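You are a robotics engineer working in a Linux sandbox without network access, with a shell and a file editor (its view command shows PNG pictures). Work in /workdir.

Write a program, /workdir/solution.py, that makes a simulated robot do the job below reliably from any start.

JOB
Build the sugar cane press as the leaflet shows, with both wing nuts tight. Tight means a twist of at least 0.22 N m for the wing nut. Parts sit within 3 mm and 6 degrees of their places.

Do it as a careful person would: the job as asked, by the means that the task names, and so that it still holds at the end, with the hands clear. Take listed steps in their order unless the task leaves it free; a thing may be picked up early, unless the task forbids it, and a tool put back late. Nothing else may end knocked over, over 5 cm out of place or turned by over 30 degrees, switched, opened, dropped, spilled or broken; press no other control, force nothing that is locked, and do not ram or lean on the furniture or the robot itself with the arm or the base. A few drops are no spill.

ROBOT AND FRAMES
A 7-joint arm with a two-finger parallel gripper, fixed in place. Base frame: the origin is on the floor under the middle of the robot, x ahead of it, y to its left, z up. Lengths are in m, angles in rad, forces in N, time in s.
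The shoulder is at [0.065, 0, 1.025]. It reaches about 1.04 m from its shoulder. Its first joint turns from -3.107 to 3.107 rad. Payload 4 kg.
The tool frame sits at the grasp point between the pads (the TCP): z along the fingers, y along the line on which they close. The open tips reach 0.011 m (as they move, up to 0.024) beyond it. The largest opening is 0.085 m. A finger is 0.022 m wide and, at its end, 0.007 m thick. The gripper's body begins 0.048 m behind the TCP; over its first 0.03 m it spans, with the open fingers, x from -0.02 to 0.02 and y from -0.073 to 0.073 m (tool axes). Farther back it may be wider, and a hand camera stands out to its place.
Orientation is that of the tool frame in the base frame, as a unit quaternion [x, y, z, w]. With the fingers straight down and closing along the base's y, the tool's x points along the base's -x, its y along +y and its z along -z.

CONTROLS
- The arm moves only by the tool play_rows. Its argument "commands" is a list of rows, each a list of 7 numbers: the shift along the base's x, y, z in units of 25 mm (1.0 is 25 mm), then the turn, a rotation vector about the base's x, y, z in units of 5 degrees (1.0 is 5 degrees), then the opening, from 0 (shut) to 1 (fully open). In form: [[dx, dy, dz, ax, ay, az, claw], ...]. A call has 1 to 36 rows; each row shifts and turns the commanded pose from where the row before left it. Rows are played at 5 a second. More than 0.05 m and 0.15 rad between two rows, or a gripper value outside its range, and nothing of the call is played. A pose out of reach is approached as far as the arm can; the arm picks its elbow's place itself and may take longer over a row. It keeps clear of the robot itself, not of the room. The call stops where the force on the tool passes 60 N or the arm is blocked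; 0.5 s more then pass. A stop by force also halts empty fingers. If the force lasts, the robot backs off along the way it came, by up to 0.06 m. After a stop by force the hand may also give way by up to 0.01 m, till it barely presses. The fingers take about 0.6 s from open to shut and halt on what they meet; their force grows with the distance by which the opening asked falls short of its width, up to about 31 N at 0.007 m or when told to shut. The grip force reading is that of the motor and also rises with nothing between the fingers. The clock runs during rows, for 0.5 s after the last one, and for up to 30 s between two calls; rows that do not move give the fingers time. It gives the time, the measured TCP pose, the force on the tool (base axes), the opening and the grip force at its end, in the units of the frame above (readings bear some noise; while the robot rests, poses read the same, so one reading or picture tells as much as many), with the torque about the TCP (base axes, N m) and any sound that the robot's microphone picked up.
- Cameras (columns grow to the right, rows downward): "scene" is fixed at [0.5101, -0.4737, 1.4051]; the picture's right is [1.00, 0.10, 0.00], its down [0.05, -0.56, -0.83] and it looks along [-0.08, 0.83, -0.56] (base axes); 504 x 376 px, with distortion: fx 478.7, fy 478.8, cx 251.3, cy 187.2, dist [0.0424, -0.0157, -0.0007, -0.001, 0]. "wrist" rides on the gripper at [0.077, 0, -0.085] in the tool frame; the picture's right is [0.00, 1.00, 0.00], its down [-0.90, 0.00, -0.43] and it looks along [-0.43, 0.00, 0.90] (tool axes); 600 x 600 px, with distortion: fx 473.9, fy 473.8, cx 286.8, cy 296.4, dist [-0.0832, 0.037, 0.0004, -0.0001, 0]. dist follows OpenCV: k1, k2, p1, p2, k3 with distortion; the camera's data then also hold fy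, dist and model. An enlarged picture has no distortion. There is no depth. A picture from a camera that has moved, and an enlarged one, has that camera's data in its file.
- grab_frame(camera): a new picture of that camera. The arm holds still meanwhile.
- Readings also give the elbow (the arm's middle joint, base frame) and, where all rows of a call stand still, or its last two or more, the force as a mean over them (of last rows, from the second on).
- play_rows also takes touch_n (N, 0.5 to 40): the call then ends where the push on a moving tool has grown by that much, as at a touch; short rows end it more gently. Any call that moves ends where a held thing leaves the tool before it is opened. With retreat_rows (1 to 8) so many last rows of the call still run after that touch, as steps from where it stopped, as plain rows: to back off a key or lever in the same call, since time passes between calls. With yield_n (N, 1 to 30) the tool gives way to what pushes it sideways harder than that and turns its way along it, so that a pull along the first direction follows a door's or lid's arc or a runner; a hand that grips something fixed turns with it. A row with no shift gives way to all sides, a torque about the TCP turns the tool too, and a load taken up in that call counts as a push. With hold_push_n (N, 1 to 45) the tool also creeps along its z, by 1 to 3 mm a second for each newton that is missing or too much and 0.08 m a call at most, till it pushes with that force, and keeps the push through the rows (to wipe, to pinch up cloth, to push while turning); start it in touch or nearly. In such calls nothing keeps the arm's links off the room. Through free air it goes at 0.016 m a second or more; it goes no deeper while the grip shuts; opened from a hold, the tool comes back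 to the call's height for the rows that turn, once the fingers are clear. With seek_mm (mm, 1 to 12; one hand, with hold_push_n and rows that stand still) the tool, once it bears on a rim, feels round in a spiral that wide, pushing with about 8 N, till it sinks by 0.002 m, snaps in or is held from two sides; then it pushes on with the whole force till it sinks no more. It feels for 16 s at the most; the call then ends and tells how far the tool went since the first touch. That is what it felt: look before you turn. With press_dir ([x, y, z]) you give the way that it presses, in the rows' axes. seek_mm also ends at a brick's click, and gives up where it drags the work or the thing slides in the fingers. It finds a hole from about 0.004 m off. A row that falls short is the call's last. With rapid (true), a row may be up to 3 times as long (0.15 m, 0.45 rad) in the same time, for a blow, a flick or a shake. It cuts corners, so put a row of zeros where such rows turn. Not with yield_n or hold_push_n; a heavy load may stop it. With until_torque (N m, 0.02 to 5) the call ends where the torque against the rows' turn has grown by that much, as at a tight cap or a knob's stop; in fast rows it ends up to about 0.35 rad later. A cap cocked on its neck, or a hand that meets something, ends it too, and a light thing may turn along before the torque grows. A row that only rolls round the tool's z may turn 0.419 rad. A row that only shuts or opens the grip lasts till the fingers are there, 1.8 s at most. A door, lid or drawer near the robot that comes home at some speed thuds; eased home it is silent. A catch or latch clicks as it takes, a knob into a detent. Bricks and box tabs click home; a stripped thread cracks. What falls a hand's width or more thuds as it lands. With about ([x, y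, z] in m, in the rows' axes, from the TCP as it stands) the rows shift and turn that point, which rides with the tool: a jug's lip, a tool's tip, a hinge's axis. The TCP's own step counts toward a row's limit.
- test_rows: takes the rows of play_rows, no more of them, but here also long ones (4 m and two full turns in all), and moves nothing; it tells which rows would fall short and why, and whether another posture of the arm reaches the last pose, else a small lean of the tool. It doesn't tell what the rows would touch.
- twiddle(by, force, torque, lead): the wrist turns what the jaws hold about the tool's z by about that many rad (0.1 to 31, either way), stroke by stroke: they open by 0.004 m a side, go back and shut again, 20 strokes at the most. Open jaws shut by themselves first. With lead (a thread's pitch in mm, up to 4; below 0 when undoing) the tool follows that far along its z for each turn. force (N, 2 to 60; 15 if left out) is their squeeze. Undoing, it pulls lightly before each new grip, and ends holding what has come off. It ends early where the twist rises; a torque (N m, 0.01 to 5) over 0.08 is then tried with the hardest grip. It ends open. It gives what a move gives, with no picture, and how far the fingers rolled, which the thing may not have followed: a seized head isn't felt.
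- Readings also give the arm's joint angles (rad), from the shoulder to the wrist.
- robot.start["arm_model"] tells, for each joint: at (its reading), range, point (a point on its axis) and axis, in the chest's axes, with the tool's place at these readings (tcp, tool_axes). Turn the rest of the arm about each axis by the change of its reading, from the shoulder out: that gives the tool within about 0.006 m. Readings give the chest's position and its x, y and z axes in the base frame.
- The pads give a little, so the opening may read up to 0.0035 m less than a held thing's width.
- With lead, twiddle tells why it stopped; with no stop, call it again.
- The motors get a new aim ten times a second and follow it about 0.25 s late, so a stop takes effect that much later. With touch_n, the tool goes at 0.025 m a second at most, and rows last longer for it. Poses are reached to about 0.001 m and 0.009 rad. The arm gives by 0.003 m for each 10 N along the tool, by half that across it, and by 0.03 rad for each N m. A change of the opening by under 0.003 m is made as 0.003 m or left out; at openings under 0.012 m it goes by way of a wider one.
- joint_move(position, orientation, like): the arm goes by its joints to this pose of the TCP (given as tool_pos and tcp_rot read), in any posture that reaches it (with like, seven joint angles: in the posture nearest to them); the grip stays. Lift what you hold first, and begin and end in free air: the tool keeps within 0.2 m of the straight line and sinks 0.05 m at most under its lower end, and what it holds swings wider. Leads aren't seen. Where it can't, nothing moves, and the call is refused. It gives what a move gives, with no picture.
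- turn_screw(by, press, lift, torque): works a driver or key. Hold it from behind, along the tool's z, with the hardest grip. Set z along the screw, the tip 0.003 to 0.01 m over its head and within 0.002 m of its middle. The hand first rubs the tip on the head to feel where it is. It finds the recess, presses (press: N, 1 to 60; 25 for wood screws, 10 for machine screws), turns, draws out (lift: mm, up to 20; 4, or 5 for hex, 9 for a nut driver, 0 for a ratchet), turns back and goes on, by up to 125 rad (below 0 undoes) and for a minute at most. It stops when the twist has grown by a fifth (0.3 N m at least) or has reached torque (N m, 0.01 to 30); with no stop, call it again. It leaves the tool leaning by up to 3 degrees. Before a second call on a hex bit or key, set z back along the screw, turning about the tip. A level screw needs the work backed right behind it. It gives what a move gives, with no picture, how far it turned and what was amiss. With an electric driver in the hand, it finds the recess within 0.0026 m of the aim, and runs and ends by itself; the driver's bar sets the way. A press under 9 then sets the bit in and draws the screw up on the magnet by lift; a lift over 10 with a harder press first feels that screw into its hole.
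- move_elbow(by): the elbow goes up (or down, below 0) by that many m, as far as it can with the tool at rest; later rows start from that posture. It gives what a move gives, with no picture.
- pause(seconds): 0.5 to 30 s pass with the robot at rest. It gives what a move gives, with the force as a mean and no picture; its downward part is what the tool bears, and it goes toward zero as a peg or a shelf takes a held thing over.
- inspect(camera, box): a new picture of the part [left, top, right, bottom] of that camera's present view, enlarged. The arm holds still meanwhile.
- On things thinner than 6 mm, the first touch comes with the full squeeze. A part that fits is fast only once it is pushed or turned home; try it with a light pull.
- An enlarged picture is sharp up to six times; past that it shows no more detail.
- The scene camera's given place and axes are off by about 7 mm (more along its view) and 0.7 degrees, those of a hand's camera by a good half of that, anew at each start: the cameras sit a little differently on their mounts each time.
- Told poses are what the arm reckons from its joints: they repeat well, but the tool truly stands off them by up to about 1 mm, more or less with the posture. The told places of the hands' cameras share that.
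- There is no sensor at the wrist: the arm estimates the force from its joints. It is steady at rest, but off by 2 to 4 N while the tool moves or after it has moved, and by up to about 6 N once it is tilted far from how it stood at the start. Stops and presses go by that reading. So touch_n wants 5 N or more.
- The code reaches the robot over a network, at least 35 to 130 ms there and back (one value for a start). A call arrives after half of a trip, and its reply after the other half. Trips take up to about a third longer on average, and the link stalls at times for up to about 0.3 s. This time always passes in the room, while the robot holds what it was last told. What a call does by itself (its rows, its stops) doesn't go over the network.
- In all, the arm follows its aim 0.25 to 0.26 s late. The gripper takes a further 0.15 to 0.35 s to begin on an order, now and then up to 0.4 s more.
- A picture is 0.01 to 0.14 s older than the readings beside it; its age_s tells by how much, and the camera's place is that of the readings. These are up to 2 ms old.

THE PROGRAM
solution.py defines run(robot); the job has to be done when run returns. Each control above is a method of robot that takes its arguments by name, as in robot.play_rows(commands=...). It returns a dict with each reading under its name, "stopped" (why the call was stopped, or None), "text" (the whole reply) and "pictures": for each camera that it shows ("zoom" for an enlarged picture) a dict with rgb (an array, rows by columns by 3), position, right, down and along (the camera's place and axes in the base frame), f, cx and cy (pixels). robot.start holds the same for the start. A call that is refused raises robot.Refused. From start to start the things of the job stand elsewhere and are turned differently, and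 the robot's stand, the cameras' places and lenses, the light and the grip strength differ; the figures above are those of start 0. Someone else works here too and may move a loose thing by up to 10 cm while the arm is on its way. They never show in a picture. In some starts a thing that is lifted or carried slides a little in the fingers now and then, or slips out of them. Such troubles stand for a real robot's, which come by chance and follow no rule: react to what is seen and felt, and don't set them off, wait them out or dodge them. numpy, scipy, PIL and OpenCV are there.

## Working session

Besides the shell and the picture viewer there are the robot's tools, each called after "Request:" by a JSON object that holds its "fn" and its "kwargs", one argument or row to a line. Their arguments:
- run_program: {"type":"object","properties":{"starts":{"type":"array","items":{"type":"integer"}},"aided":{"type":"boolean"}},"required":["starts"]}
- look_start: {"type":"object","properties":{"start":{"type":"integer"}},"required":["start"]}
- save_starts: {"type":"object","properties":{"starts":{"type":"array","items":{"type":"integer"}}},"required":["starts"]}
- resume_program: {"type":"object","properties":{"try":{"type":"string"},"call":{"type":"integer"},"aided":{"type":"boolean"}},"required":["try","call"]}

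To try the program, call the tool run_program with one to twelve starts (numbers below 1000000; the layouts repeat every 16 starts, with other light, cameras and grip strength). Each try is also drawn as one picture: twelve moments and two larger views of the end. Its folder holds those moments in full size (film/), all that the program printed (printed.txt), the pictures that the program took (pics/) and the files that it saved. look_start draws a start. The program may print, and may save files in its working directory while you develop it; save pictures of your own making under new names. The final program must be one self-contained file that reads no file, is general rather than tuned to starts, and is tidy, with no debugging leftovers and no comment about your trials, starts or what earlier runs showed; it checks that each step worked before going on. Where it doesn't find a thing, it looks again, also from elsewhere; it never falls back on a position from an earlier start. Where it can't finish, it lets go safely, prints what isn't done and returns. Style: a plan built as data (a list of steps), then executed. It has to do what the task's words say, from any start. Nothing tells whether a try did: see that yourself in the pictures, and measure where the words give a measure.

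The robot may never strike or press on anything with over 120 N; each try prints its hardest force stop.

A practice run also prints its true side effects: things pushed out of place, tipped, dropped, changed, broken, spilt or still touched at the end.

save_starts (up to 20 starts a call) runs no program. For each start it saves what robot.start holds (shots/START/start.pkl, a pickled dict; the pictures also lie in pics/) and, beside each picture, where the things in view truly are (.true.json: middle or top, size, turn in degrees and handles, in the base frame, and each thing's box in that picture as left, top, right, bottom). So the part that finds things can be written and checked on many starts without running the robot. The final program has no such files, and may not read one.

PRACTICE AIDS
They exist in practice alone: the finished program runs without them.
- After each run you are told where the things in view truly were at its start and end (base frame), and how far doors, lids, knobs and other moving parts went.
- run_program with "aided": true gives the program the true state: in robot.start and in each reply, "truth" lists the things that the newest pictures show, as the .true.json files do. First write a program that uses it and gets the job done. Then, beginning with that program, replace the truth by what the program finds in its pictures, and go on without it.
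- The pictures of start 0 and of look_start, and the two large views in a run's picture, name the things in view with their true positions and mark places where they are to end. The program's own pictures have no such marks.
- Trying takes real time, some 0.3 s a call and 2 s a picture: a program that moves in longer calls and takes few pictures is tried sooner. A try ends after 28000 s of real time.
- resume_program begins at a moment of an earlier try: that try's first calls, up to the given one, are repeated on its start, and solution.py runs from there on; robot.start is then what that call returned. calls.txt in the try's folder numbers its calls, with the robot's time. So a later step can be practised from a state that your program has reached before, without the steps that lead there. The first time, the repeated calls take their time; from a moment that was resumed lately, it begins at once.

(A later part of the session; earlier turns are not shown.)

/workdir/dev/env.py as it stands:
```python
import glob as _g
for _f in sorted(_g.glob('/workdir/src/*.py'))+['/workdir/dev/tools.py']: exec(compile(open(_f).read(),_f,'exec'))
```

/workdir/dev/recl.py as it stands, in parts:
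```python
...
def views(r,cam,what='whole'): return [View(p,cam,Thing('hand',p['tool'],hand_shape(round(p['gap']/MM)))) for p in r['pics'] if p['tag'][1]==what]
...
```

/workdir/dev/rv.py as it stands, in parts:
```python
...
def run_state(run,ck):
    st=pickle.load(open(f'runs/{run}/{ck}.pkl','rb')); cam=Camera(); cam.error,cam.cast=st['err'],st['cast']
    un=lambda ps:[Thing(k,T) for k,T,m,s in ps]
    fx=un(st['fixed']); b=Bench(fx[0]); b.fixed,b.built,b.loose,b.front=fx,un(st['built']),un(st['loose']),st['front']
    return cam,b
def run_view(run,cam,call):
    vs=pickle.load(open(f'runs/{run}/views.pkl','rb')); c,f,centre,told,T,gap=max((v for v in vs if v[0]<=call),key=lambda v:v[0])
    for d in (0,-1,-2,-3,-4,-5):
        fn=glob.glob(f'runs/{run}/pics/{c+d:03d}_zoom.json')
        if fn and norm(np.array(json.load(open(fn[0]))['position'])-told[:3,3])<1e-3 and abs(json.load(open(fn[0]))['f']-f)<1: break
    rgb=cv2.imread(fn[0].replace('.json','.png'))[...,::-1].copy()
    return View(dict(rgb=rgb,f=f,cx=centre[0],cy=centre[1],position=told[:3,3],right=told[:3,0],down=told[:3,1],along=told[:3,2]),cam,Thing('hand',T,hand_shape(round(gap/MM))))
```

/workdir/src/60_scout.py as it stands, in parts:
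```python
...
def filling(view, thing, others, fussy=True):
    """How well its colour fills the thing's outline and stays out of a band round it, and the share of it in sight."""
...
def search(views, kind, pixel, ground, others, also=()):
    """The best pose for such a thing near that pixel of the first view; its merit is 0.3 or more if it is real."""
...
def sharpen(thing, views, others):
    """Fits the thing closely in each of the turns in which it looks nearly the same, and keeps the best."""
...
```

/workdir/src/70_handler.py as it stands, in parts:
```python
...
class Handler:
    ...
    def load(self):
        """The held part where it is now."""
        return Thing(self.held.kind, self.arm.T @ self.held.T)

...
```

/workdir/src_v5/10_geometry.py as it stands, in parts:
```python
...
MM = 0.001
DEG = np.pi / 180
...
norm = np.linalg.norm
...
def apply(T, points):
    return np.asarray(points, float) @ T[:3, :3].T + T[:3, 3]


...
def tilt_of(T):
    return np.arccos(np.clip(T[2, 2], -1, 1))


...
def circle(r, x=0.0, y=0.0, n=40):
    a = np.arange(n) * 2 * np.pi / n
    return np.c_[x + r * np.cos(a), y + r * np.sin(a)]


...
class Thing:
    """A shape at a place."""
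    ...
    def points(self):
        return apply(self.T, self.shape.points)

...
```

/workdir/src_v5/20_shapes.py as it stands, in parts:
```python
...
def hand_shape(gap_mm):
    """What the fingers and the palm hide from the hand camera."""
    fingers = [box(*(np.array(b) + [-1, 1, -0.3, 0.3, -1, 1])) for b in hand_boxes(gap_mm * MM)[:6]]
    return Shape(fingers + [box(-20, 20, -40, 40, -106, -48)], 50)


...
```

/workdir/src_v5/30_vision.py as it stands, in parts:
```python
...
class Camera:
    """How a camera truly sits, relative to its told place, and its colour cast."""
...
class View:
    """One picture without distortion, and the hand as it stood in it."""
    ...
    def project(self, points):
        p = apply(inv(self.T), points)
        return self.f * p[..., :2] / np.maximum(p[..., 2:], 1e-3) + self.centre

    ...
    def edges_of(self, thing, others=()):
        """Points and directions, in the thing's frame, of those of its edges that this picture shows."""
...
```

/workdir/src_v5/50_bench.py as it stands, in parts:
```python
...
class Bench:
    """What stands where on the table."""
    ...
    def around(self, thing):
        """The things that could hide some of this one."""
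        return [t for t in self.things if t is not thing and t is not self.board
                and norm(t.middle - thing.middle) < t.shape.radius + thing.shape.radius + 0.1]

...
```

```bash
cd /workdir && cat src/30_vision.py; cat dev/log.py; ls runs/067_start76/pics | sed -n 1,400p | grep -n zoom | head -40; sed -n 70,80p runs/067_start76/calls.txt | cut -c1-200; sed -n 290,298p runs/067_start76/calls.txt | cut -c1-200
```

```text
# ---------------------------------------------------------------- fitting shapes to pictures
GREY, GREENISH, GREEN, WOOD, RED, BRASS = range(6)
BOARD_CHROMA = (-0.33, -0.19)


def chroma(rgb):
    """Red and blue relative to green, and brightness, all as logarithms."""
    image = np.log(cv2.GaussianBlur(rgb.astype(np.float32), (0, 0), 1.0) + 6)
    return image[..., 0] - image[..., 1], image[..., 2] - image[..., 1], image.mean(-1)


class Camera:
    """How a camera truly sits, relative to its told place, and its colour cast."""

    def __init__(self):
        self.error, self.cast = pose(), np.zeros(2)

    def balance(self, view):
        red, blue, _ = chroma(view.rgb)
        green = np.maximum(red, blue) < -0.07
        if green.mean() > 0.05:
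            self.cast = np.array([np.median(red[green]), np.median(blue[green])]) - BOARD_CHROMA


class View:
    """One picture without distortion, and the hand as it stood in it."""

    def __init__(self, picture, camera, hand=None):
        self.rgb, self.camera, self.hand = picture["rgb"], camera, hand
        self.f, self.centre = picture["f"], np.array([picture["cx"], picture["cy"]])
        axes = Rotation.from_matrix(np.c_[picture["right"], picture["down"], picture["along"]])
        self.told = pose(picture["position"], axes.as_matrix())
        self.levels = {}

    @property
    def T(self):
        return self.told @ self.camera.error

    @property
    def eye(self):
        return self.T[:3, 3]

    @cached_property
    def colours(self):
        red, blue = np.array(chroma(self.rgb)[:2]) - self.camera.cast[:, None, None]
        tests = [(blue < -0.55) & (-blue > 2.3 * red + 0.1) & (red > -0.2), (red > 0.2) & (blue > -0.45 * red),
                 (red > 0.08) & (blue < -0.12), (red < -0.25) & (blue < -0.07), np.maximum(red, blue) < -0.07]
        return np.select(tests, [BRASS, RED, WOOD, GREEN, GREENISH], GREY).astype(np.uint8)

    def covered(self, pixels, things, z):
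        """Which of these pixels show one of the things, none of which lies under height z."""
        points, hit = self.on_plane(pixels, z), np.zeros(len(pixels), bool)
        for thing in things:
            hit[~hit] = thing.hides(points[~hit], self.eye)
        return hit

    def project(self, points):
        p = apply(inv(self.T), points)
        return self.f * p[..., :2] / np.maximum(p[..., 2:], 1e-3) + self.centre

    def on_plane(self, pixels, z):
        T = self.T
        flat = (np.asarray(pixels, float) - self.centre) / self.f
        ray = flat @ T[:3, :2].T + T[:3, 2]
        return T[:3, 3] + ray * (z - T[2, 3]) / np.minimum(ray[..., 2:], -1e-3)

    def shows(self, pixels, margin=3):
        return ((pixels > margin) & (pixels < np.array(self.rgb.shape[1::-1]) - 1 - margin)).all(-1)

    def pixel_size(self, point):
        return max(apply(inv(self.T), point)[2], 0.02) / self.f

    def slopes(self, shrink):
        """The picture's colour slopes along x and y at about that coarseness, and the coarseness used."""
        shrink = 2 ** (max(0, round(2 * np.log2(shrink))) / 2)
        if shrink not in self.levels:
            image = np.log(self.rgb.astype(np.float32) + 25)
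            image = cv2.GaussianBlur(image, (0, 0), max(1.0, 0.8 * shrink))
            image = cv2.warpAffine(image, np.eye(2, 3) / shrink, [int(n / shrink) for n in image.shape[1::-1]])
            self.levels[shrink] = [cv2.Sobel(image, -1, *d, scale=1 / 8) for d in ((1, 0), (0, 1))]
        return *self.levels[shrink], shrink

    def edges_of(self, thing, others=()):
        """Points and directions, in the thing's frame, of those of its edges that this picture shows."""
        eye = self.eye
        own_eye = apply(inv(thing.T), eye)
        p, t = thing.shape.lines(own_eye)
        keep = self.shows(self.project(apply(thing.T, p))) & (np.abs((t * unit(p - own_eye)).sum(1)) < 0.94)
        for other in [thing, self.hand, *others]:
            if other is not None and keep.any():
                keep[keep] = ~other.hides(apply(thing.T, p[keep]), eye)
        return p[keep], t[keep]

    def normals(self, points, tangents):
        pixels = self.project(points)
        along = unit(self.project(points + 0.1 * MM * tangents) - pixels)
        return pixels, np.c_[-along[:, 1], along[:, 0]]


def edge_strength(gx, gy, nx, ny):
    """From 0 to 1: how clear an edge across the direction (nx, ny) is."""
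    across, along = norm(gx * nx + gy * ny, axis=-1), norm(gy * nx - gx * ny, axis=-1)
    clear = np.maximum(across - 1.3 * along - 0.004, 0)
    return clear / (clear + 0.025), across


class Trace:
    """The edges that a picture has near the edges of a thing."""
    STEPS = np.arange(-9, 9.1, 0.5)

    def __init__(self, view, thing, reach, others):
        self.view, self.thing = view, thing
        self.points, tangents = view.edges_of(thing, others)
        gx, gy, self.shrink = view.slopes(reach / 7 / view.pixel_size(thing.middle))
        self.pixels, self.normal = view.normals(apply(thing.T, self.points), tangents @ thing.T[:3, :3].T)
        if len(self.points):
            line = (self.pixels[:, None] / self.shrink + self.STEPS[:, None] * self.normal[:, None]).astype(np.float32)
            gx, gy = (cv2.remap(g, line, None, cv2.INTER_LINEAR) for g in (gx, gy))
            strength, s = edge_strength(gx, gy, self.normal[:, :1, None], self.normal[:, 1:, None])
            before, here, after = s[:, :-2], s[:, 1:-1], s[:, 2:]
            self.strength = strength[:, 1:-1] * ((here >= before) & (here > after))
            self.offset = self.STEPS[1:-1] + 0.25 * (after - before) / np.maximum(2 * here - before - after, 1e-9)

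    def match(self, spread):
        """For each point: the distance to its best edge, that edge's weight, and the distance's slope."""
        T = self.view.T
        p = apply(inv(T) @ self.thing.T, self.points)
        flat = p[:, :2] / p[:, 2:]
        moved = ((self.view.f * flat + self.view.centre - self.pixels) * self.normal).sum(1) / self.shrink
        gaps = self.offset - moved[:, None]
        weights = self.strength * np.exp(-0.5 * np.minimum((gaps / spread) ** 2, 50))
        rows, best = np.arange(len(p)), weights.argmax(1)
        slope = np.c_[self.normal, -(self.normal * flat).sum(1)] * self.view.f / self.shrink / p[:, 2:]
        return gaps[rows, best], weights[rows, best], slope @ T[:3, :3].T


FREE = (0.02, 0.02, 0.02, 0.5, 0.5, 0.5)
LEVEL = (0.02, 0.02, 0.02, 1e-5, 1e-5, 0.5)
SINGLE_VIEW = (0.02, 0.02, 1e-5, 0.5, 0.5, 0.5)
STEADY = (0.02, 0.02, 1e-6, 0.02, 0.02, 0.5)
HELD = (0.25 * MM, 0.25 * MM, 0.25 * MM, 0.01, 0.01, 0.02)
SEATED = (0.02, 0.02, 1e-6, 0.01, 0.01, 0.5)
ON_STUD = (0.2 * MM, 0.2 * MM, 0.02, 1e-3, 1e-3, 0.5)
RESTING = (0.02, 0.02, 1e-6, 1e-5, 1e-5, 0.5)


def fit(thing, views, reaches, others=(), sure=FREE, slips=()):
    """Moves the thing till its edges lie on those of the pictures, and scores the match from 0 to 1.

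    reaches: how far off it may be in each round, in mm; sure: how far its shift and turn may stray;
    slips: further ways in which it may have moved, each a shift and a turn.
    """
    start = Thing(thing.kind, thing.T, thing.shape)
    stiffness = inv(np.diag(np.square(sure)) + sum(np.outer(slip, slip) for slip in slips))
    for reach in reaches:
        traces = [t for t in (Trace(v, thing, reach * MM, others) for v in views) if len(t.points)]
        for spread in (5, 3.5, 2.5, 1.8, 1.3, 1.0):
            H, g = stiffness.copy(), stiffness @ np.r_[start.middle - thing.middle, rotvec(start.T @ inv(thing.T))]
            for trace in traces:
                gap, weight, push = trace.match(spread)
                J = np.c_[push, np.cross(apply(thing.T, trace.points) - thing.middle, push)]
                H += (J.T * weight) @ J / spread ** 2
                g += J.T @ (weight * gap) / spread ** 2
            H += 1e-3 * np.trace((H - stiffness)[:3, :3]) * np.diag(np.repeat([1, thing.shape.radius ** 2], 3))
            if thing.shape.folds == 0:
                H[3:, 3:] += 1e12 * np.outer(thing.T[:3, 2], thing.T[:3, 2])
            step = np.linalg.solve(H, g)
            thing.T = shifted(turned(thing.T, rot(step[3:]), thing.middle), step[:3])
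    thing.score = np.concatenate([np.zeros(10)] + [t.match(1.2)[1] for t in traces]).mean()
    return thing


def sight_fingers(mount, views):
    """Where the open fingers seem to be in the tool frame, to a camera that sits as told."""
    views = [copy(view) for view in views]
    for view in views:
        view.told, view.hand, view.camera = mount, None, Camera()
    return fit(Thing("fingers", pose(), open_fingers()), views, (8, 4, 2, 1, 0.6), sure=(0.02,) * 3 + (0.01,) * 3)


def calibrate(camera, mount, fingers, thing, views):
    """Finds the camera's true seat from the fingers and from pictures of one level thing, which it puts where they agree."""
    cross, clear = np.r_[EYE[:2], -EYE[:2]], fingers.score > 0.5
    camera.error = inv(mount) @ inv(fingers.T) @ mount if clear else pose()
    fit(thing, views, (14, 7, 3), sure=LEVEL)
    seen = [(v.told, inv(v.T) @ fit(Thing(thing.kind, thing.T), [v], (6, 3, 1.5)).T) for v in views]
    marks, tips = thing.shape.middle + thing.shape.radius / 2 * cross, 0.06 * cross
    level = pose(thing.T[:3, 3], rz(yaw_of(thing.T)))

    def poses(x):
        return pose(x[:3], rot(x[3:6])), level @ pose(x[6:9], rz(x[9]))

    def misfit(x):
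        error, T = poses(x)
        gaps = [(apply(told @ error @ own, marks) - apply(T, marks)).ravel() / (1 * MM) for told, own in seen]
        gaps.append(clear * (apply(mount @ error @ inv(mount) @ fingers.T, tips) - tips).ravel() / (0.3 * MM))
        return np.concatenate(gaps + [x[:3] / (5 * MM), x[3:6] / (0.3 * DEG)])

    camera.error, thing.T = poses(least_squares(misfit, np.zeros(10), loss="soft_l1", x_scale=0.01).x)


import pickle as _pk, time as _tm, traceback as _tb
np.set_printoptions(precision=1,suppress=True,linewidth=200)
_S=dict(n=0,calls=0,pics=0,arm=None,t0=_tm.time(),views=[])
def show(T): return f"{T[:3,3]*1000} yaw {yaw_of(T)/DEG:.1f} lean {rotvec(swing(UP,T[:3,2]))[:2]/DEG}"
def _say(*a):
    print(f"[{_S['arm'].state['time_s']:.0f}s c{_S['calls']}]",*a)
def _draw(view,things,others=()):
    im=view.rgb.copy()
    for th in things:
        p,t=view.edges_of(th,[o for o in list(things)+list(others) if o is not th])
        for u in view.project(apply(th.T,p)): cv2.circle(im,tuple(np.round(u*16).astype(int)),14,(0,255,255) if th.kind in('base','plate','bar') else (255,0,255),-1,cv2.LINE_AA,4)
    return im
def _snap(view,things,tag,others=()):
    cv2.imwrite(f"v{_S['calls']:04d}_{tag}.jpg",_draw(view,things,others)[...,::-1],[cv2.IMWRITE_JPEG_QUALITY,80])
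def _wrap(owner,name):
    def deco(f):
        old=owner[name] if isinstance(owner,dict) else getattr(owner,name)
        new=lambda *a,**k:f(old,*a,**k)
        if isinstance(owner,dict): owner[name]=new
        else: setattr(owner,name,new)
    return deco
@_wrap(Arm,'__init__')
def _(old,s,robot): old(s,robot); _S['arm']=s
@_wrap(Arm,'ask')
def _(old,s,control,**k):
    _S['calls']+=1; return old(s,control,**k)
@_wrap(Handler,'check_hold')
def _(old,s):
    try: old(s)
    except Trouble: _say(f'   LOST gap {s.arm.gap*1000:.1f} for {s.width*1000:.1f}'); raise
@_wrap(Scout,'go')
def _(old,s,*a):
    r=old(s,*a); r or _say('   NOT ARRIVED',(s.arm.T-a[0])[:3,3]*1000,s.arm.q); return r
@_wrap(Scout,'refind_base')
def _(old,s,view,*a):
    T=s.base.T; old(s,view,*a); _say('   REFIND base',show(inv(T)@s.base.T)); _snap(view,[s.base],'refind')
@_wrap(Trouble,'__init__')
def _(old,s,*a): old(s,*a); _say('   trouble:',*a)
for _n in('find_press','find_parts','slide','key','tighten','stand_back'):
    @_wrap(Builder,_n)
    def _(old,s,*a):
        try: return old(s,*a)
        except Trouble: raise
        except Exception: print('BUG',_tb.format_exc()[-1500:]); raise
@_wrap(Arm,'call')
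def _(old,s,control,**k):
    r=old(s,control,**k); st=s.state
    snd=[l[:160] for l in st['text'].splitlines() if any(w in l.lower() for w in('sound','heard','leant','out of reach','thud'))]
    if (r and not 'touch_n' in k) or snd or control not in('play_rows','joint_move'): _say('   call',control,'stop:',(r or '')[:90],'F',np.array(st['ft_force']),'gap',round(st['finger_gap']*1000,1),f'q3 {s.q[2]:.2f}',snd or '')
    return r
@_wrap(Arm,'look')
def _(old,s,*a):
    _S['pics']+=1; v=_S['view']=old(s,*a); _S['prev']=_S.get('last'); _S['last']=v
    _S['views'].append((_S['calls'],v.f,v.centre,v.told,s.T,s.gap)); return v
def _rel(s,T): return show(inv(s.bench.board.T)@T)
@_wrap(Scout,'get_bearings')
def _(old,s):
    old(s); c=s.arm.camera; _say('bearings base',show(s.base.T),'cam',c.error[:3,3]*1000,rotvec(c.error)/DEG*10,'front',round(s.bench.front,3),'leaflet',[_rel(s,t.T) for t in s.bench.fixed[2:]])
@_wrap(Scout,'scan')
def _(old,s,*a):
    before=list(s.bench.loose); v=old(s,*a); f=lambda t:f"{t.kind}{np.round(apply(inv(s.bench.board.T),t.middle)*1000).astype(int).tolist()}t{tilt_of(t.T)/DEG:.0f}m{t.merit:.2f}"
    ch=['-'+f(t) for t in before if t not in s.bench.loose]+['+'+f(t) for t in s.bench.loose if t not in before]
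    if ch: _say('  scan',' '.join(ch)); _snap(v,s.bench.loose,'scan',s.bench.built)
    return v
@_wrap(Scout,'survey')
def _(old,s,*a): old(s,*a); _say('survey',dict(Counter(t.kind for t in s.bench.loose)))
@_wrap(Scout,'study')
def _(old,s,part):
    m=part.middle; p=old(s,part); _say(f'  study {p.kind} score {p.score:.2f} moved {norm(p.middle-m)*1000:.1f} tilt {tilt_of(p.T)/DEG:.0f}',_rel(s,p.T)); _snap(_S['last'],[p],'study',s.bench.around(p)); return p
@_wrap(globals(),'plan_taking')
def _(old,arm,bench,part,seat):
    t=_tm.time(); r=old(arm,bench,part,seat)
    if r: g,up=r; _say(f"  plan w{g.width*1000:.1f} play {g.play*1000:.1f} lean {180-tilt_of(part.T@g.T)/DEG:.0f} up {up if up is None else round(between(up,UP)/DEG)} {_tm.time()-t:.1f}s")
    else: _pk.dump(([(t.kind,t.T) for t in bench.fixed],[(t.kind,t.T) for t in bench.built],[(t.kind,t.T) for t in bench.loose if t is not part],(part.kind,part.T),seat,arm.q),open(f"stuck{_S['calls']}.pkl",'wb'))
    return r
@_wrap(globals(),'fit')
def _(old,thing,views,reaches,others=(),sure=FREE,slips=()):
    T0,m=thing.T,thing.middle; r=old(thing,views,reaches,others,sure,slips); who=sys._getframe(2).f_code.co_name
    if who=='sight_load': _S['opts'].append(thing)
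    if who in('reach_round','track_base','sight_built') or who=='watch_base' and thing.score<0.42:
        _say(f"   {who} {thing.kind} {thing.score:.2f} shift {(thing.middle-m)*1000} turn {rotvec(thing.T@inv(T0))/DEG}"); _snap(views[-1],[thing],who,others)
    return r
import sys
@_wrap(Handler,'sight_load')
def _(old,s):
    T0,m=s.held.T,s.held.middle; _S['opts']=[]
    try: return old(s)
    finally:
        if s.held: lk=[likeness(_S['last'],t) for t in _S['opts']]; _say(f"   load {lk[0]:.2f}/{max(lk[1:]):.2f} gap {s.arm.gap*1000:.1f} shift {(s.held.middle-m)*1000} turn {rotvec(s.held.T@inv(T0))/DEG}"); _snap(_S['last'],[s.load],'load')
@_wrap(Handler,'move')
def _(old,s,*poses,**k):
    r=old(s,*poses,**k)
    if 'touch_n' in k: _say(f"   guarded{k['touch_n']} {'TOUCH' if r else 'free'} left {(s.arm.T[:3,3]-poses[-1][:3,3])*1000} F {np.array(s.arm.state['ft_force'])}")
    elif norm(s.arm.T[:3,3]-poses[-1][:3,3])>0.002 and not r: _say('   SHORT',(s.arm.T[:3,3]-poses[-1][:3,3])*1000,s.arm.q)
    return r
@_wrap(Handler,'put_down')
def _(old,s,*up):
    p=old(s,*up); _say('  put',_rel(s,p.T)); return p
def _save(s,name):
    pack=lambda ts:[(t.kind,t.T,getattr(t,'merit',1),t.score) for t in ts]; a=s.arm; b=s.bench
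    _pk.dump(dict(arm={k:v for k,v in a.__dict__.items() if k not in('robot','state','camera')},err=a.camera.error,cast=a.camera.cast,fixed=pack(b.fixed),built=pack(b.built),loose=pack(b.loose),front=b.front,awkward=b.awkward,held=s.held and pack([s.held]),width=s.width,calls=_S['calls'],step=_S.get('step')),open(name+'.pkl','wb'))
def _load(robot,f):
    st=_pk.load(open(f,'rb')); a=Arm.__new__(Arm); a.offset=pose(); a.told_mounts=[]; a.__dict__.update(st['arm']); a.robot=robot; a.state=robot.start; a.camera=Camera(); a.camera.error=st['err']; a.camera.cast=st['cast']; _S['arm']=a; _S['calls']=st['calls']; _S['step']=st['step']+2*('awkward' not in st)
    def un(ps):
        out=[]
        for k,T,m,sc in ps: t=Thing(k,T); t.merit,t.score=m,sc; out.append(t)
        return out
    s=Builder(a,PLAN[_S['step']:]); sc=s.scout; fx=un(st['fixed']); b=sc.bench=Bench(fx[0]); b.fixed,b.built,b.loose,b.front=fx,un(st['built']),un(st['loose']),st['front']
    b.awkward=st.get('awkward',[]); s.held=st['held'] and un(st['held'])[0]; s.width=st['width']; return s
@_wrap(Builder,'carry_out')
def _(old,s,step):
    _say('==',step.name); _S['step']=PLAN.index(step); s.bench and _save(s,f"ck{_S['calls']}"); return old(s,step)
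@_wrap(Builder,'recover')
def _(old,s,*a):
    _say('!! recover'); s.bench and _save(s,f"rc{_S['calls']}")
    try: return old(s,*a)
    except Trouble: raise
    except Exception: print('BUG',_tb.format_exc()[-1500:]); raise
@_wrap(globals(),'filling')
def _(old,view,thing,others,*a):
    r=old(view,thing,others,*a)
    if sys._getframe(2).f_code.co_name=='seen_in_place': _say(f"   placed {thing.kind} {thing.score:.2f} fill {r[0]:.2f} shown {r[1]:.2f}"); _snap(view,[thing],'placed',others)
    return r
@_wrap(Builder,'seen_in_place')
def _(old,s,step,turn):
    r=old(s,step,turn); _say('   in place:',r and show(inv(s.seat(step))@r.T)); r or _snap(_S['last'],[],'notplaced'); return r
@_wrap(Builder,'sight_nut')
def _(old,s,nut):
    T=nut.T
    try: old(s,nut)
    finally: _say('   nut',show(inv(T)@nut.T),f"height {(nut.T[2,3]-s.scout.base.T[2,3])*1000-111.5:.1f} YAW {wrap(yaw_of(inv(s.scout.base.T)@nut.T),np.pi)/DEG:.0f}"); _snap(_S['last'],[nut],'nut')
@_wrap(Arm,'roll')
def _(old,s,angle,step,**k):
    g=s.gap; r=old(s,angle,step,**k); st=s.state
    if step<0.39: _say(f"   roll {angle:.2f} gap {g*1000:.1f}>{s.gap*1000:.1f} F {np.array(st['ft_force'])} M {np.round(st['ft_torque'],2).tolist()} q7 {s.q[6]:.2f} q3 {s.q[2]:.2f} gf {st['grip_force']}")
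    return r
@_wrap(Arm,'seek')
def _(old,s):
    p=s.T[:3,3]; old(s); _say('   SEEK',(s.T[:3,3]-p)*1000)
def _resume(path,recover=False,steps=99):
    def run(robot):
        try:
            b=_load(robot,path); b.todo=b.todo[:steps]
            if recover and b.recover(b.todo[0]): b.todo.pop(0)
            b.work(); print('LEFT',[s.name for s in b.todo])
        except Exception: print(_tb.format_exc()[-1500:])
    return run
@_wrap(globals(),'run')
def _(old,robot):
    try: old(robot)
    except Exception: print(_tb.format_exc()[-1500:])
    finally:
        _pk.dump(_S['views'],open('views.pkl','wb')); _say('END pics',_S['pics'],f"real {_tm.time()-_S['t0']:.0f}s")
@_wrap(globals(),'plan_dragging')
def _(old,arm,bench,part):
    r=old(arm,bench,part); _say('  DRAG plan',r and (round(r[0].width*1000),r[1]@bench.board.T[:3,:3]*1000)); return r
@_wrap(Handler,'make_room')
def _(old,s,part):
    r=old(s,part); _say('  MAKE ROOM',r); return r
5:005_zoom.json
6:005_zoom.png
7:006_zoom.json
8:006_zoom.png
9:009_zoom.json
10:009_zoom.png
11:011_zoom.json
12:011_zoom.png
13:015_zoom.json
14:015_zoom.png
15:018_zoom.json
16:018_zoom.png
17:022_zoom.json
18:022_zoom.png
19:025_zoom.json
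20:025_zoom.png
21:028_zoom.json
22:028_zoom.png
23:031_zoom.json
24:031_zoom.png
25:032_zoom.json
26:032_zoom.png
27:033_zoom.json
28:033_zoom.png
29:034_zoom.json
30:034_zoom.png
31:035_zoom.json
32:035_zoom.png
33:036_zoom.json
34:036_zoom.png
35:037_zoom.json
36:037_zoom.png
37:038_zoom.json
38:038_zoom.png
39:039_zoom.json
40:039_zoom.png
41:040_zoom.json
42:040_zoom.png
43:041_zoom.json
44:041_zoom.png
70 88.7 s inspect
71 92.4 s play_rows
72 94.0 s play_rows
73 94.0 s inspect
74 94.1 s inspect
75 96.0 s play_rows
76 96.1 s inspect
77 98.0 s play_rows
78 98.1 s inspect
79 101.2 s play_rows
80 102.9 s joint_move
290 320.6 s inspect
291 322.6 s play_rows
292 322.6 s inspect
293 324.6 s play_rows
294 324.6 s inspect
295 326.0 s play_rows
296 326.9 s play_rows
297 327.9 s play_rows
298 329.9 s play_rows
```

```bash
cd /workdir && cat dev/rv.py; cat > /tmp/e1.py <<'E'
exec(open('/workdir/dev/env.py').read())
exec(open('/workdir/dev/rv.py').read())
import pickle
vs=pickle.load(open('/workdir/runs/067_start76/views.pkl','rb'))
print([(i,v[0]) for i,v in enumerate(vs) if 68<v[0]<80 or 288<v[0]<298 or 376<v[0]<384])
E
python3 /tmp/e1.py
```

```text
exec(open('dev/env.py').read())
def run_state(run,ck):
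    st=pickle.load(open(f'runs/{run}/{ck}.pkl','rb')); cam=Camera(); cam.error,cam.cast=st['err'],st['cast']
    un=lambda ps:[Thing(k,T) for k,T,m,s in ps]
    fx=un(st['fixed']); b=Bench(fx[0]); b.fixed,b.built,b.loose,b.front=fx,un(st['built']),un(st['loose']),st['front']
    return cam,b
def run_view(run,cam,call):
    vs=pickle.load(open(f'runs/{run}/views.pkl','rb')); c,f,centre,told,T,gap=max((v for v in vs if v[0]<=call),key=lambda v:v[0])
    for d in (0,-1,-2,-3,-4,-5):
        fn=glob.glob(f'runs/{run}/pics/{c+d:03d}_zoom.json')
        if fn and norm(np.array(json.load(open(fn[0]))['position'])-told[:3,3])<1e-3 and abs(json.load(open(fn[0]))['f']-f)<1: break
    rgb=cv2.imread(fn[0].replace('.json','.png'))[...,::-1].copy()
    return View(dict(rgb=rgb,f=f,cx=centre[0],cy=centre[1],position=told[:3,3],right=told[:3,0],down=told[:3,1],along=told[:3,2]),cam,Thing('hand',T,hand_shape(round(gap/MM))))
[(42, 69), (43, 70), (44, 73), (45, 74), (46, 76), (47, 78), (150, 291), (151, 292), (152, 294), (153, 296), (201, 379), (202, 381), (203, 383)]
```

```bash
cd /workdir && cat > /tmp/e1.py <<'E'
exec(open('/workdir/dev/rv.py').read())
run='067_start76'
cam,b=run_state(run,'ck288')
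part=[t for t in b.loose if t.kind=='roller'][0]
ims=[]
for calls in((76,78),(294,296),(381,383)):
    views=[run_view(run,cam,c) for c in calls]; others=b.around(part)
    found=search(views,'roller',views[0].project(part.middle),part.points[:,2].min(),others,[part.T])
    print('search',found.score,found.merit,filling(views[0],found,others),filling(views[1],found,others),filling(views[0],found,others,False))
    sharpen(found,views,others); print(found.score,found.middle,tilt_of(found.T)/DEG)
    for v in views:
        im=v.rgb.copy(); p,t=v.edges_of(found,others)
        for u in v.project(apply(found.T,p)): cv2.circle(im,tuple(np.round(u).astype(int)),1,(255,0,255),-1)
        pal=np.array([[128,128,128],[150,200,150],[0,200,0],[160,100,40],[255,0,0],[255,220,0]],np.uint8)
        ims.append(np.vstack([cv2.resize(im,(300,300)),cv2.resize(pal[v.colours],(300,300))]))
cv2.imwrite('/tmp/e1.png',np.hstack(ims)[...,::-1])
E
python3 /tmp/e1.py
```

```text
search 0.1621795817952533 0.012615357736441455 (np.float64(0.07778635014836796), np.float64(1.0)) (np.float64(0.041505319956391534), np.float64(0.9957264957264957)) (np.float64(0.222), np.float64(1.0))
0.18173163983288543 [0.1197 0.3197 0.7551] 94.37339606942982
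search 0.1898645701002852 0.07429432071313127 (np.float64(0.4891270701129857), np.float64(0.9459459459459459)) (np.float64(0.23077450602203078), np.float64(0.9829787234042553)) (np.float64(0.9010989010989011), np.float64(0.9459459459459459))
0.1891636629875944 [0.079  0.2869 0.7494] 55.093653153590346Traceback (most recent call last):
  File "/tmp/e1.py", line 7, in <module>
    views=[run_view(run,cam,c) for c in calls]; others=b.around(part)
           ~~~~~~~~^^^^^^^^^^^
  File "<string>", line 12, in run_view
IndexError: list index out of range
```

View /tmp/e1.png

```text
The path /tmp/e1.png does not exist. Please provide a valid path.
```

```bash
cd /workdir && sed -i 's/,(381,383))/)/' /tmp/e1.py && python3 /tmp/e1.py
```

```text
search 0.1621795817952533 0.012615357736441455 (np.float64(0.07778635014836796), np.float64(1.0)) (np.float64(0.041505319956391534), np.float64(0.9957264957264957)) (np.float64(0.222), np.float64(1.0))
0.18173163983288543 [0.1197 0.3197 0.7551] 94.37339606942982
search 0.1898645701002852 0.07429432071313127 (np.float64(0.4891270701129857), np.float64(0.9459459459459459)) (np.float64(0.23077450602203078), np.float64(0.9829787234042553)) (np.float64(0.9010989010989011), np.float64(0.9459459459459459))
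0.1891636629875944 [0.079  0.2869 0.7494] 55.093653153590346
```

View /tmp/e1.png

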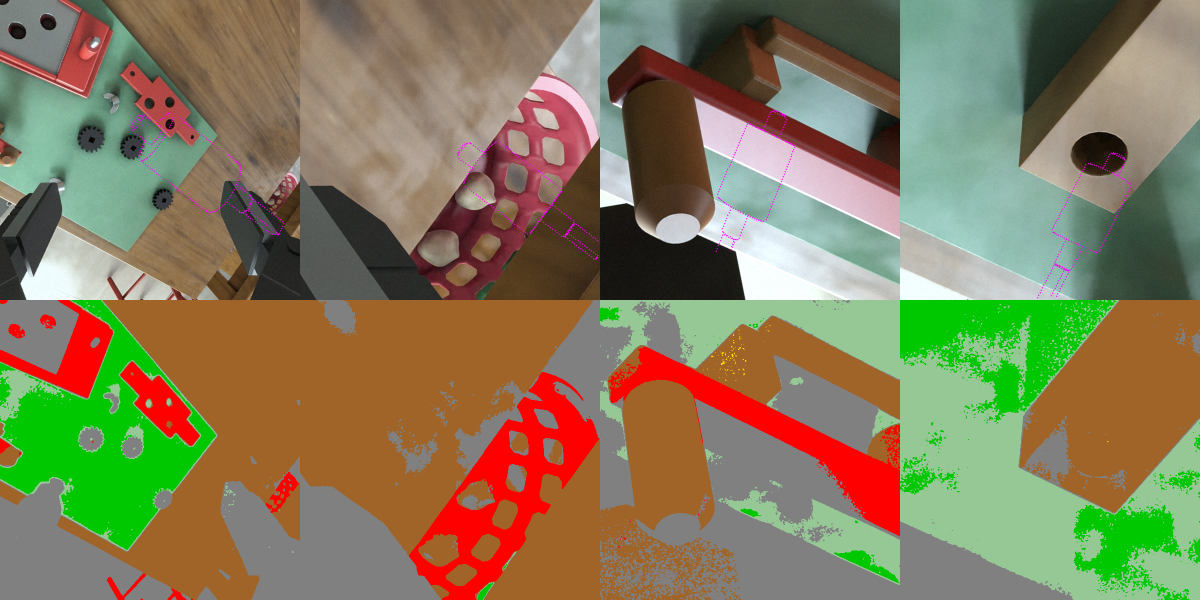

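```bash
cd /workdir && cat > dev/rv.py <<'E'
exec(open('/workdir/dev/env.py').read())
def run_state(run,ck):
    st=pickle.load(open(f'runs/{run}/{ck}.pkl','rb')); cam=Camera(); cam.error,cam.cast=st['err'],st['cast']
    un=lambda ps:[Thing(k,T) for k,T,m,s in ps]
    fx=un(st['fixed']); b=Bench(fx[0]); b.fixed,b.built,b.loose,b.front=fx,un(st['built']),un(st['loose']),st['front']
    return cam,b
@lru_cache(None)
def _pics(run): return [(fn,json.load(open(fn))) for fn in sorted(glob.glob(f'runs/{run}/pics/*_zoom.json'))]
def run_view(run,cam,call):
    vs=pickle.load(open(f'runs/{run}/views.pkl','rb')); c,f,centre,told,T,gap=max((v for v in vs if v[0]<=call),key=lambda v:v[0])
    fns=[fn for fn,j in _pics(run) if norm(np.array(j['position'])-told[:3,3])<1e-3 and abs(j['f']-f)<1 and abs(j['cx']-centre[0])<1 and abs(j['cy']-centre[1])<1 and norm(np.array(j['along'])-told[:3,2])<0.01]
    fn=min(fns,key=lambda fn:abs(int(fn.split('/')[-1].split('_')[0])-c))
    rgb=cv2.imread(fn.replace('.json','.png'))[...,::-1].copy()
    return View(dict(rgb=rgb,f=f,cx=centre[0],cy=centre[1],position=told[:3,3],right=told[:3,0],down=told[:3,1],along=told[:3,2]),cam,Thing('hand',T,hand_shape(round(gap/MM))))
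E
python3 /tmp/e1.py; ls runs/067_start76/pics | wc -l; ls runs/067_start76/pics | tail -5; wc -l runs/067_start76/calls.txt
```

```text
search 0.5031502689804843 0.13467705898436588 (np.float64(0.2676676676676677), np.float64(1.0)) (np.float64(0.4095823095823096), np.float64(1.0)) (np.float64(0.6972972972972973), np.float64(1.0))
0.5058709921112233 [0.0844 0.3657 0.8038] 0.075738937683938
search 0.4949848181114965 0.1405229696984269 (np.float64(0.28389349441981016), np.float64(1.0)) (np.float64(0.4154657963889124), np.float64(1.0)) (np.float64(0.708994708994709), np.float64(1.0))
0.49701866714609866 [0.0845 0.3656 0.8036] 0.07112306313805912
898
879_zoom.png
881_zoom.json
881_zoom.png
883_zoom.json
883_zoom.png
814 runs/067_start76/calls.txt
```

View /tmp/e1.png

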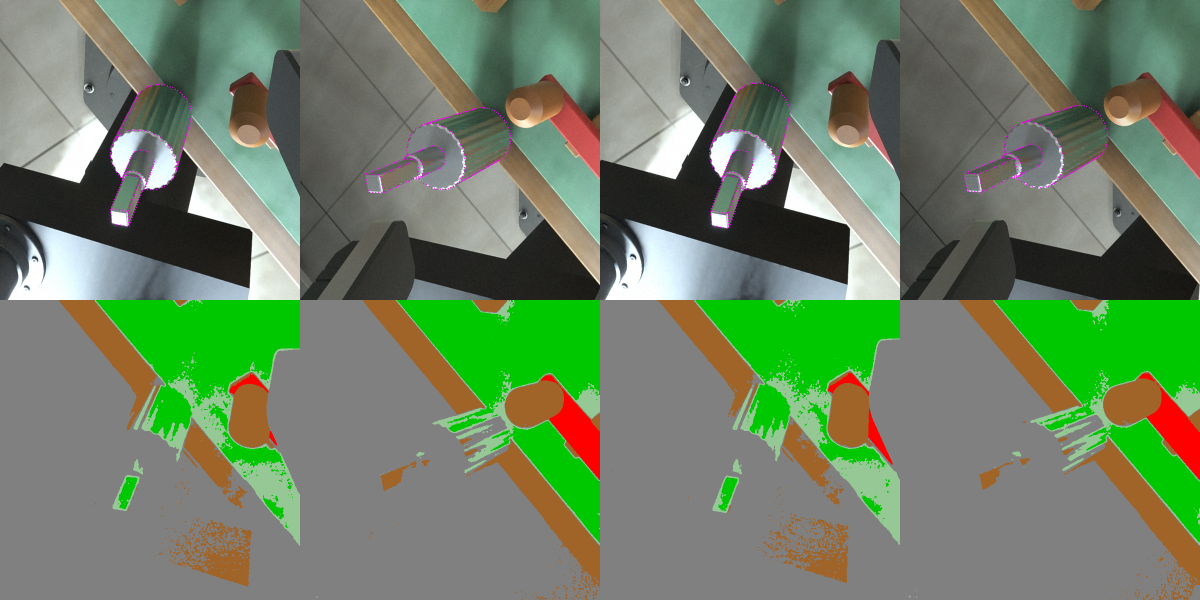

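```bash
cd /workdir && cat src/70_handler.py
```

```text
# ---------------------------------------------------------------- taking and putting down
class Handler:
    """Takes loose parts, carries them and puts them down."""

    def __init__(self, arm, scout):
        self.arm, self.scout = arm, scout
        self.held, self.width, self.doubts = None, 0.0, []

    @property
    def bench(self):
        return self.scout.bench

    @property
    def load(self):
        """The held part where it is now."""
        return Thing(self.held.kind, self.arm.T @ self.held.T)

    @property
    def grip(self):
        return Grip(inv(self.held.T), self.width)

    def check_hold(self):
        if self.held and abs(self.arm.gap - self.width + 1 * MM) > 4 * MM:
            kind, self.held = self.held.kind, None
            raise Trouble(f"the {kind} is not in the fingers")

    def move(self, *poses, **options):
        stopped = self.arm.follow(*poses, **options)
        self.check_hold()
        if stopped and "touch_n" not in options:
            raise Trouble("the hand was stopped on its way")

    def travel(self, T):
        try:
            arrived = self.scout.go(T, self.held.points[::3]) if self.held else self.scout.go(T)
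        finally:
            self.check_hold()
        if not arrived:
            raise Trouble("the arm does not reach where it has to go")

    def tool_at(self, S, rise):
        """The tool's pose that holds the part that far above pose S."""
        S = shifted(S, UP * rise)
        return self.arm.leaning(S @ self.grip.T, S[:3, 3], 0.0)

    def picture(self, thing):
        return self.arm.look(thing.middle, 1.25 * thing.shape.radius + 0.005)

    def sight_load(self):
        """Sees how the part sits in the fingers: as before, slid down or swung about the pads. Tells whether it has moved."""
        view = self.picture(self.load)
        T, load = self.arm.T, self.load
        pads = apply(T, UP * (fingertip(self.width) - 7 * MM))
        options = [fit(self.load, [view], (2, 1.2, 0.8), sure=HELD)]
        pivot, step = (load.T[:3, 2], 5 * DEG) if load.kind == "bar" else (T[:3, 1], 12 * DEG)
        for angle in np.arange(-6, 7) * step if norm(load.middle - pads) > 0.02 else (0,):
            swung = Thing(load.kind, turned(load.T, rot(pivot * angle), pads))
            slips = [turn * np.r_[np.cross(axis, swung.middle - pads), axis] for turn, axis in zip((0.03, 0.15, 0.03), T[:3, :3].T)]
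            slips.append(np.r_[way_out(T), 0, 0, 0] * 3 * MM * (load.kind != "bar"))
            options.append(fit(swung, [view], (6, 3, 1.5, 0.8), sure=HELD, slips=slips))
        seen = max(options, key=lambda thing: likeness(view, thing) * (1.4 if thing is options[0] else 1))
        self.held.T = inv(T) @ seen.T
        return norm(seen.points - load.points, axis=1).max() > 8 * MM

    def lift_clear(self):
        """Lifts the held part off whatever of the press reaches into it."""
        load, press = self.load, np.concatenate([t.points for t in self.bench.built])
        flat = apply(inv(load.T), press)[:, :2]
        within = ((flat > load.shape.low[:2]) & (flat < load.shape.high[:2])).all(1)
        rise = press[within, 2].max(initial=0) + 0.008 - load.points[:, 2].min()
        if rise > 0 and tilt_of(load.T) < 20 * DEG:
            self.move(self.tool_at(load.T, rise), step=0.006)

    def reach_round(self, part, grip):
        """Brings the open fingers round a part, with a last look at it on the way; returns the pose aimed at."""
        arm, bench = self.arm, self.bench
        arm.asked_gap = grip.opening
        T = part.T @ grip.T
        out = way_out(T)
        self.travel(arm.within_reach(shifted(T, out * 0.035)))
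        view = self.picture(part)
        seen = fit(Thing(part.kind, part.T), [view], (4, 2, 1.2), bench.around(part), STEADY)
        ray, weights = unit(seen.middle - view.eye), np.array([1, 1, 36])
        seen.T = shifted(seen.T, -ray * ((seen.middle - part.middle) * weights @ ray) / (ray * weights @ ray))
        if seen.score < 0.5 * part.score or norm(seen.middle - part.middle) > 4 * MM:
            raise Trouble(f"the {part.kind} is not where it was seen")
        pads = apply(T, UP * fingertip(grip.width))
        shift = apply(seen.T @ inv(part.T), pads) - pads
        T, part.T = shifted(T, shift), shifted(part.T, shift)
        self.move(arm.within_reach(shifted(T, out * 0.014)), step=0.012)
        self.move(T, step=0.003, touch_n=8)
        if (arm.T - T)[:3, 3] @ out > 3 * MM:
            raise Trouble(f"the fingers met something beside the {part.kind}")
        return T

    def pick(self, part, grip):
        arm, bench, T = self.arm, self.bench, self.reach_round(part, grip)
        out = way_out(T)
        bench.loose.remove(part)
        if bench.hand_room(shifted(T, -out * 0.8 * MM), grip.width) < 0:
            growth = (fingertip(grip.width) - fingertip(grip.opening)) * -T[2, 2]
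            self.move(shifted(T, -out * (growth + 3 * MM)), step=0.001, touch_n=6)
            self.move(shifted(arm.T, out * (growth + 0.3 * MM)))
        arm.grip(0)
        centred = shifted(part.T, T[:3, 1] * (T[:3, 1] @ (arm.T - T)[:3, 3]))
        self.held, self.width = Thing(part.kind, inv(arm.T) @ centred), grip.width
        self.check_hold()
        self.move(arm.within_reach(shifted(arm.T, out * 0.012)), step=0.006)
        self.move(arm.within_reach(shifted(arm.T, out * 0.024)), step=0.012)
        lever = norm((part.middle - apply(T, UP * fingertip(grip.width)))[:2])
        if lever > 0.025:
            self.move(*column(arm, arm.T, arm.T[2, 3] + 1.6 * lever), step=0.01)
        self.sight_load()
        self.lift_clear()

    def draw_off(self):
        arm = self.arm
        self.move(arm.within_reach(shifted(arm.T, way_out(arm.T) * 0.012)), step=0.006)
        self.move(arm.within_reach(shifted(arm.T, way_out(arm.T) * 0.035)), step=0.018)

    def release(self):
        """Lets go; a part that lies on the lower finger may first slide down to the board between barely open pads."""
        arm, self.held = self.arm, None
        if way_from_under(arm.T).any():
            self.move(shifted(arm.T, -UP * MM))
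            arm.grip(self.width + 1 * MM)
            arm.grip(self.width + 4 * MM)
            self.move(shifted(arm.T, way_from_under(arm.T) + UP * 2.5 * MM), step=0.002)
        else:
            arm.grip(self.width + 2 * PLAYS[-1])
        self.draw_off()

    def put_down(self, *ups):
        """Puts the held part on a free place of the board, with the first of these sides up for which there is one."""
        arm, bench, kind = self.arm, self.bench, self.held.kind
        for _ in range(3):
            spots = free_spots(arm, bench, self.load.middle)
            P = next((P for up in ups if (P := resting(arm, bench, kind, self.grip, up, spots)) is not None), None)
            if P is None:
                raise Trouble(f"there is no place to put the {kind} down")
            self.travel(arm.within_reach(shifted(P @ self.grip.T, UP * 0.025)))
            if not self.sight_load():
                break
        self.move(self.tool_at(P, 8 * MM), step=0.01)
        self.move(self.tool_at(P, -3 * MM), step=0.0015, touch_n=6)
        self.release()
        part = Thing(kind, pose([*P[:2, 3], bench.top], rz(yaw_of(P))) if tilt_of(P) < 45 * DEG else P)
        bench.loose.append(part)
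        return part

    def set_aside(self):
        """Puts the held part down upright, or else in any way in which it can rest."""
        self.lift_clear()
        self.sight_load()
        self.put_down(*(up for _, up in sorted(rests(self.held.kind, self.grip.T), key=lambda rest: rest[0])),
                      -self.grip.T[:3, 2])

    def failures_at(self, part):
        return sum(norm(part.middle - place) < 0.02 for place in self.doubts)

    def choose(self, kind):
        """The loose part of this kind that lies on the press, or else the one that looks the easiest to take."""
        def bother(part):
            on_press = part.points[:, 2].min() > self.bench.top + 6 * MM and self.scout.base.distance(part.points).min() < 0.1
            return (2 * self.failures_at(part) + tilt_of(part.T) + norm(part.middle - self.scout.base.middle)
                    + 2 * (part.merit < CERTAIN) - 4 * on_press)
        return min((t for t in self.bench.loose if t.kind == kind), key=bother, default=None)

    def make_room(self, part):
        """Moves a loose part that lies close to this one elsewhere; tells whether there was one that could be moved."""
        gaps = {other: other.distance(part.points).min() for other in self.bench.loose if other is not part}
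        for other in sorted(gaps, key=gaps.get):
            if gaps[other] < 0.04 and other in self.bench.loose:
                other = self.scout.study(other)
                self.bench.awkward.append(other.middle)
                if plan := plan_taking(self.arm, self.bench, other, None):
                    self.pick(other, plan[0])
                    self.put_down(plan[1])
                    return True
        return False

    def drag(self, part):
        """Draws a part that is hemmed in a little way toward more room; tells whether there was a way to."""
        arm, plan = self.arm, plan_dragging(self.arm, self.bench, part)
        if plan:
            grip, shift = plan
            self.bench.awkward.append(part.middle)
            start = self.reach_round(part, grip)
            arm.grip(0)
            self.move(shifted(start, shift + UP * MM), step=0.005, touch_n=12)
            part.T, self.width = shifted(part.T, (arm.T - start)[:3, 3]), grip.width
            self.release()
        return bool(plan)

    def fetch(self, kind, seat):
        """Ends holding a part of this kind in a grip that suits the seat, having regripped it as often as need be."""
        part = self.choose(kind)
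        if part is None:
            raise Trouble(f"no {kind} is in sight")
        for _ in range(6):
            self.arm.asked_gap = OPEN
            self.doubts.append(part.middle)
            part = self.scout.study(part)
            plan = plan_taking(self.arm, self.bench, part, seat)
            if plan is None:
                if self.failures_at(part) > 1 and (self.make_room(part) or self.drag(part)):
                    continue
                raise Trouble(f"there is no way to take the {kind}")
            grip, up = plan
            self.pick(part, grip)
            self.doubts.pop()
            if up is None:
                return
            if tilt_of(part.T) < 10 * DEG:
                self.bench.awkward.append(part.middle)
            part = self.put_down(up)
        raise Trouble(f"the {kind} won't stand upright")
```

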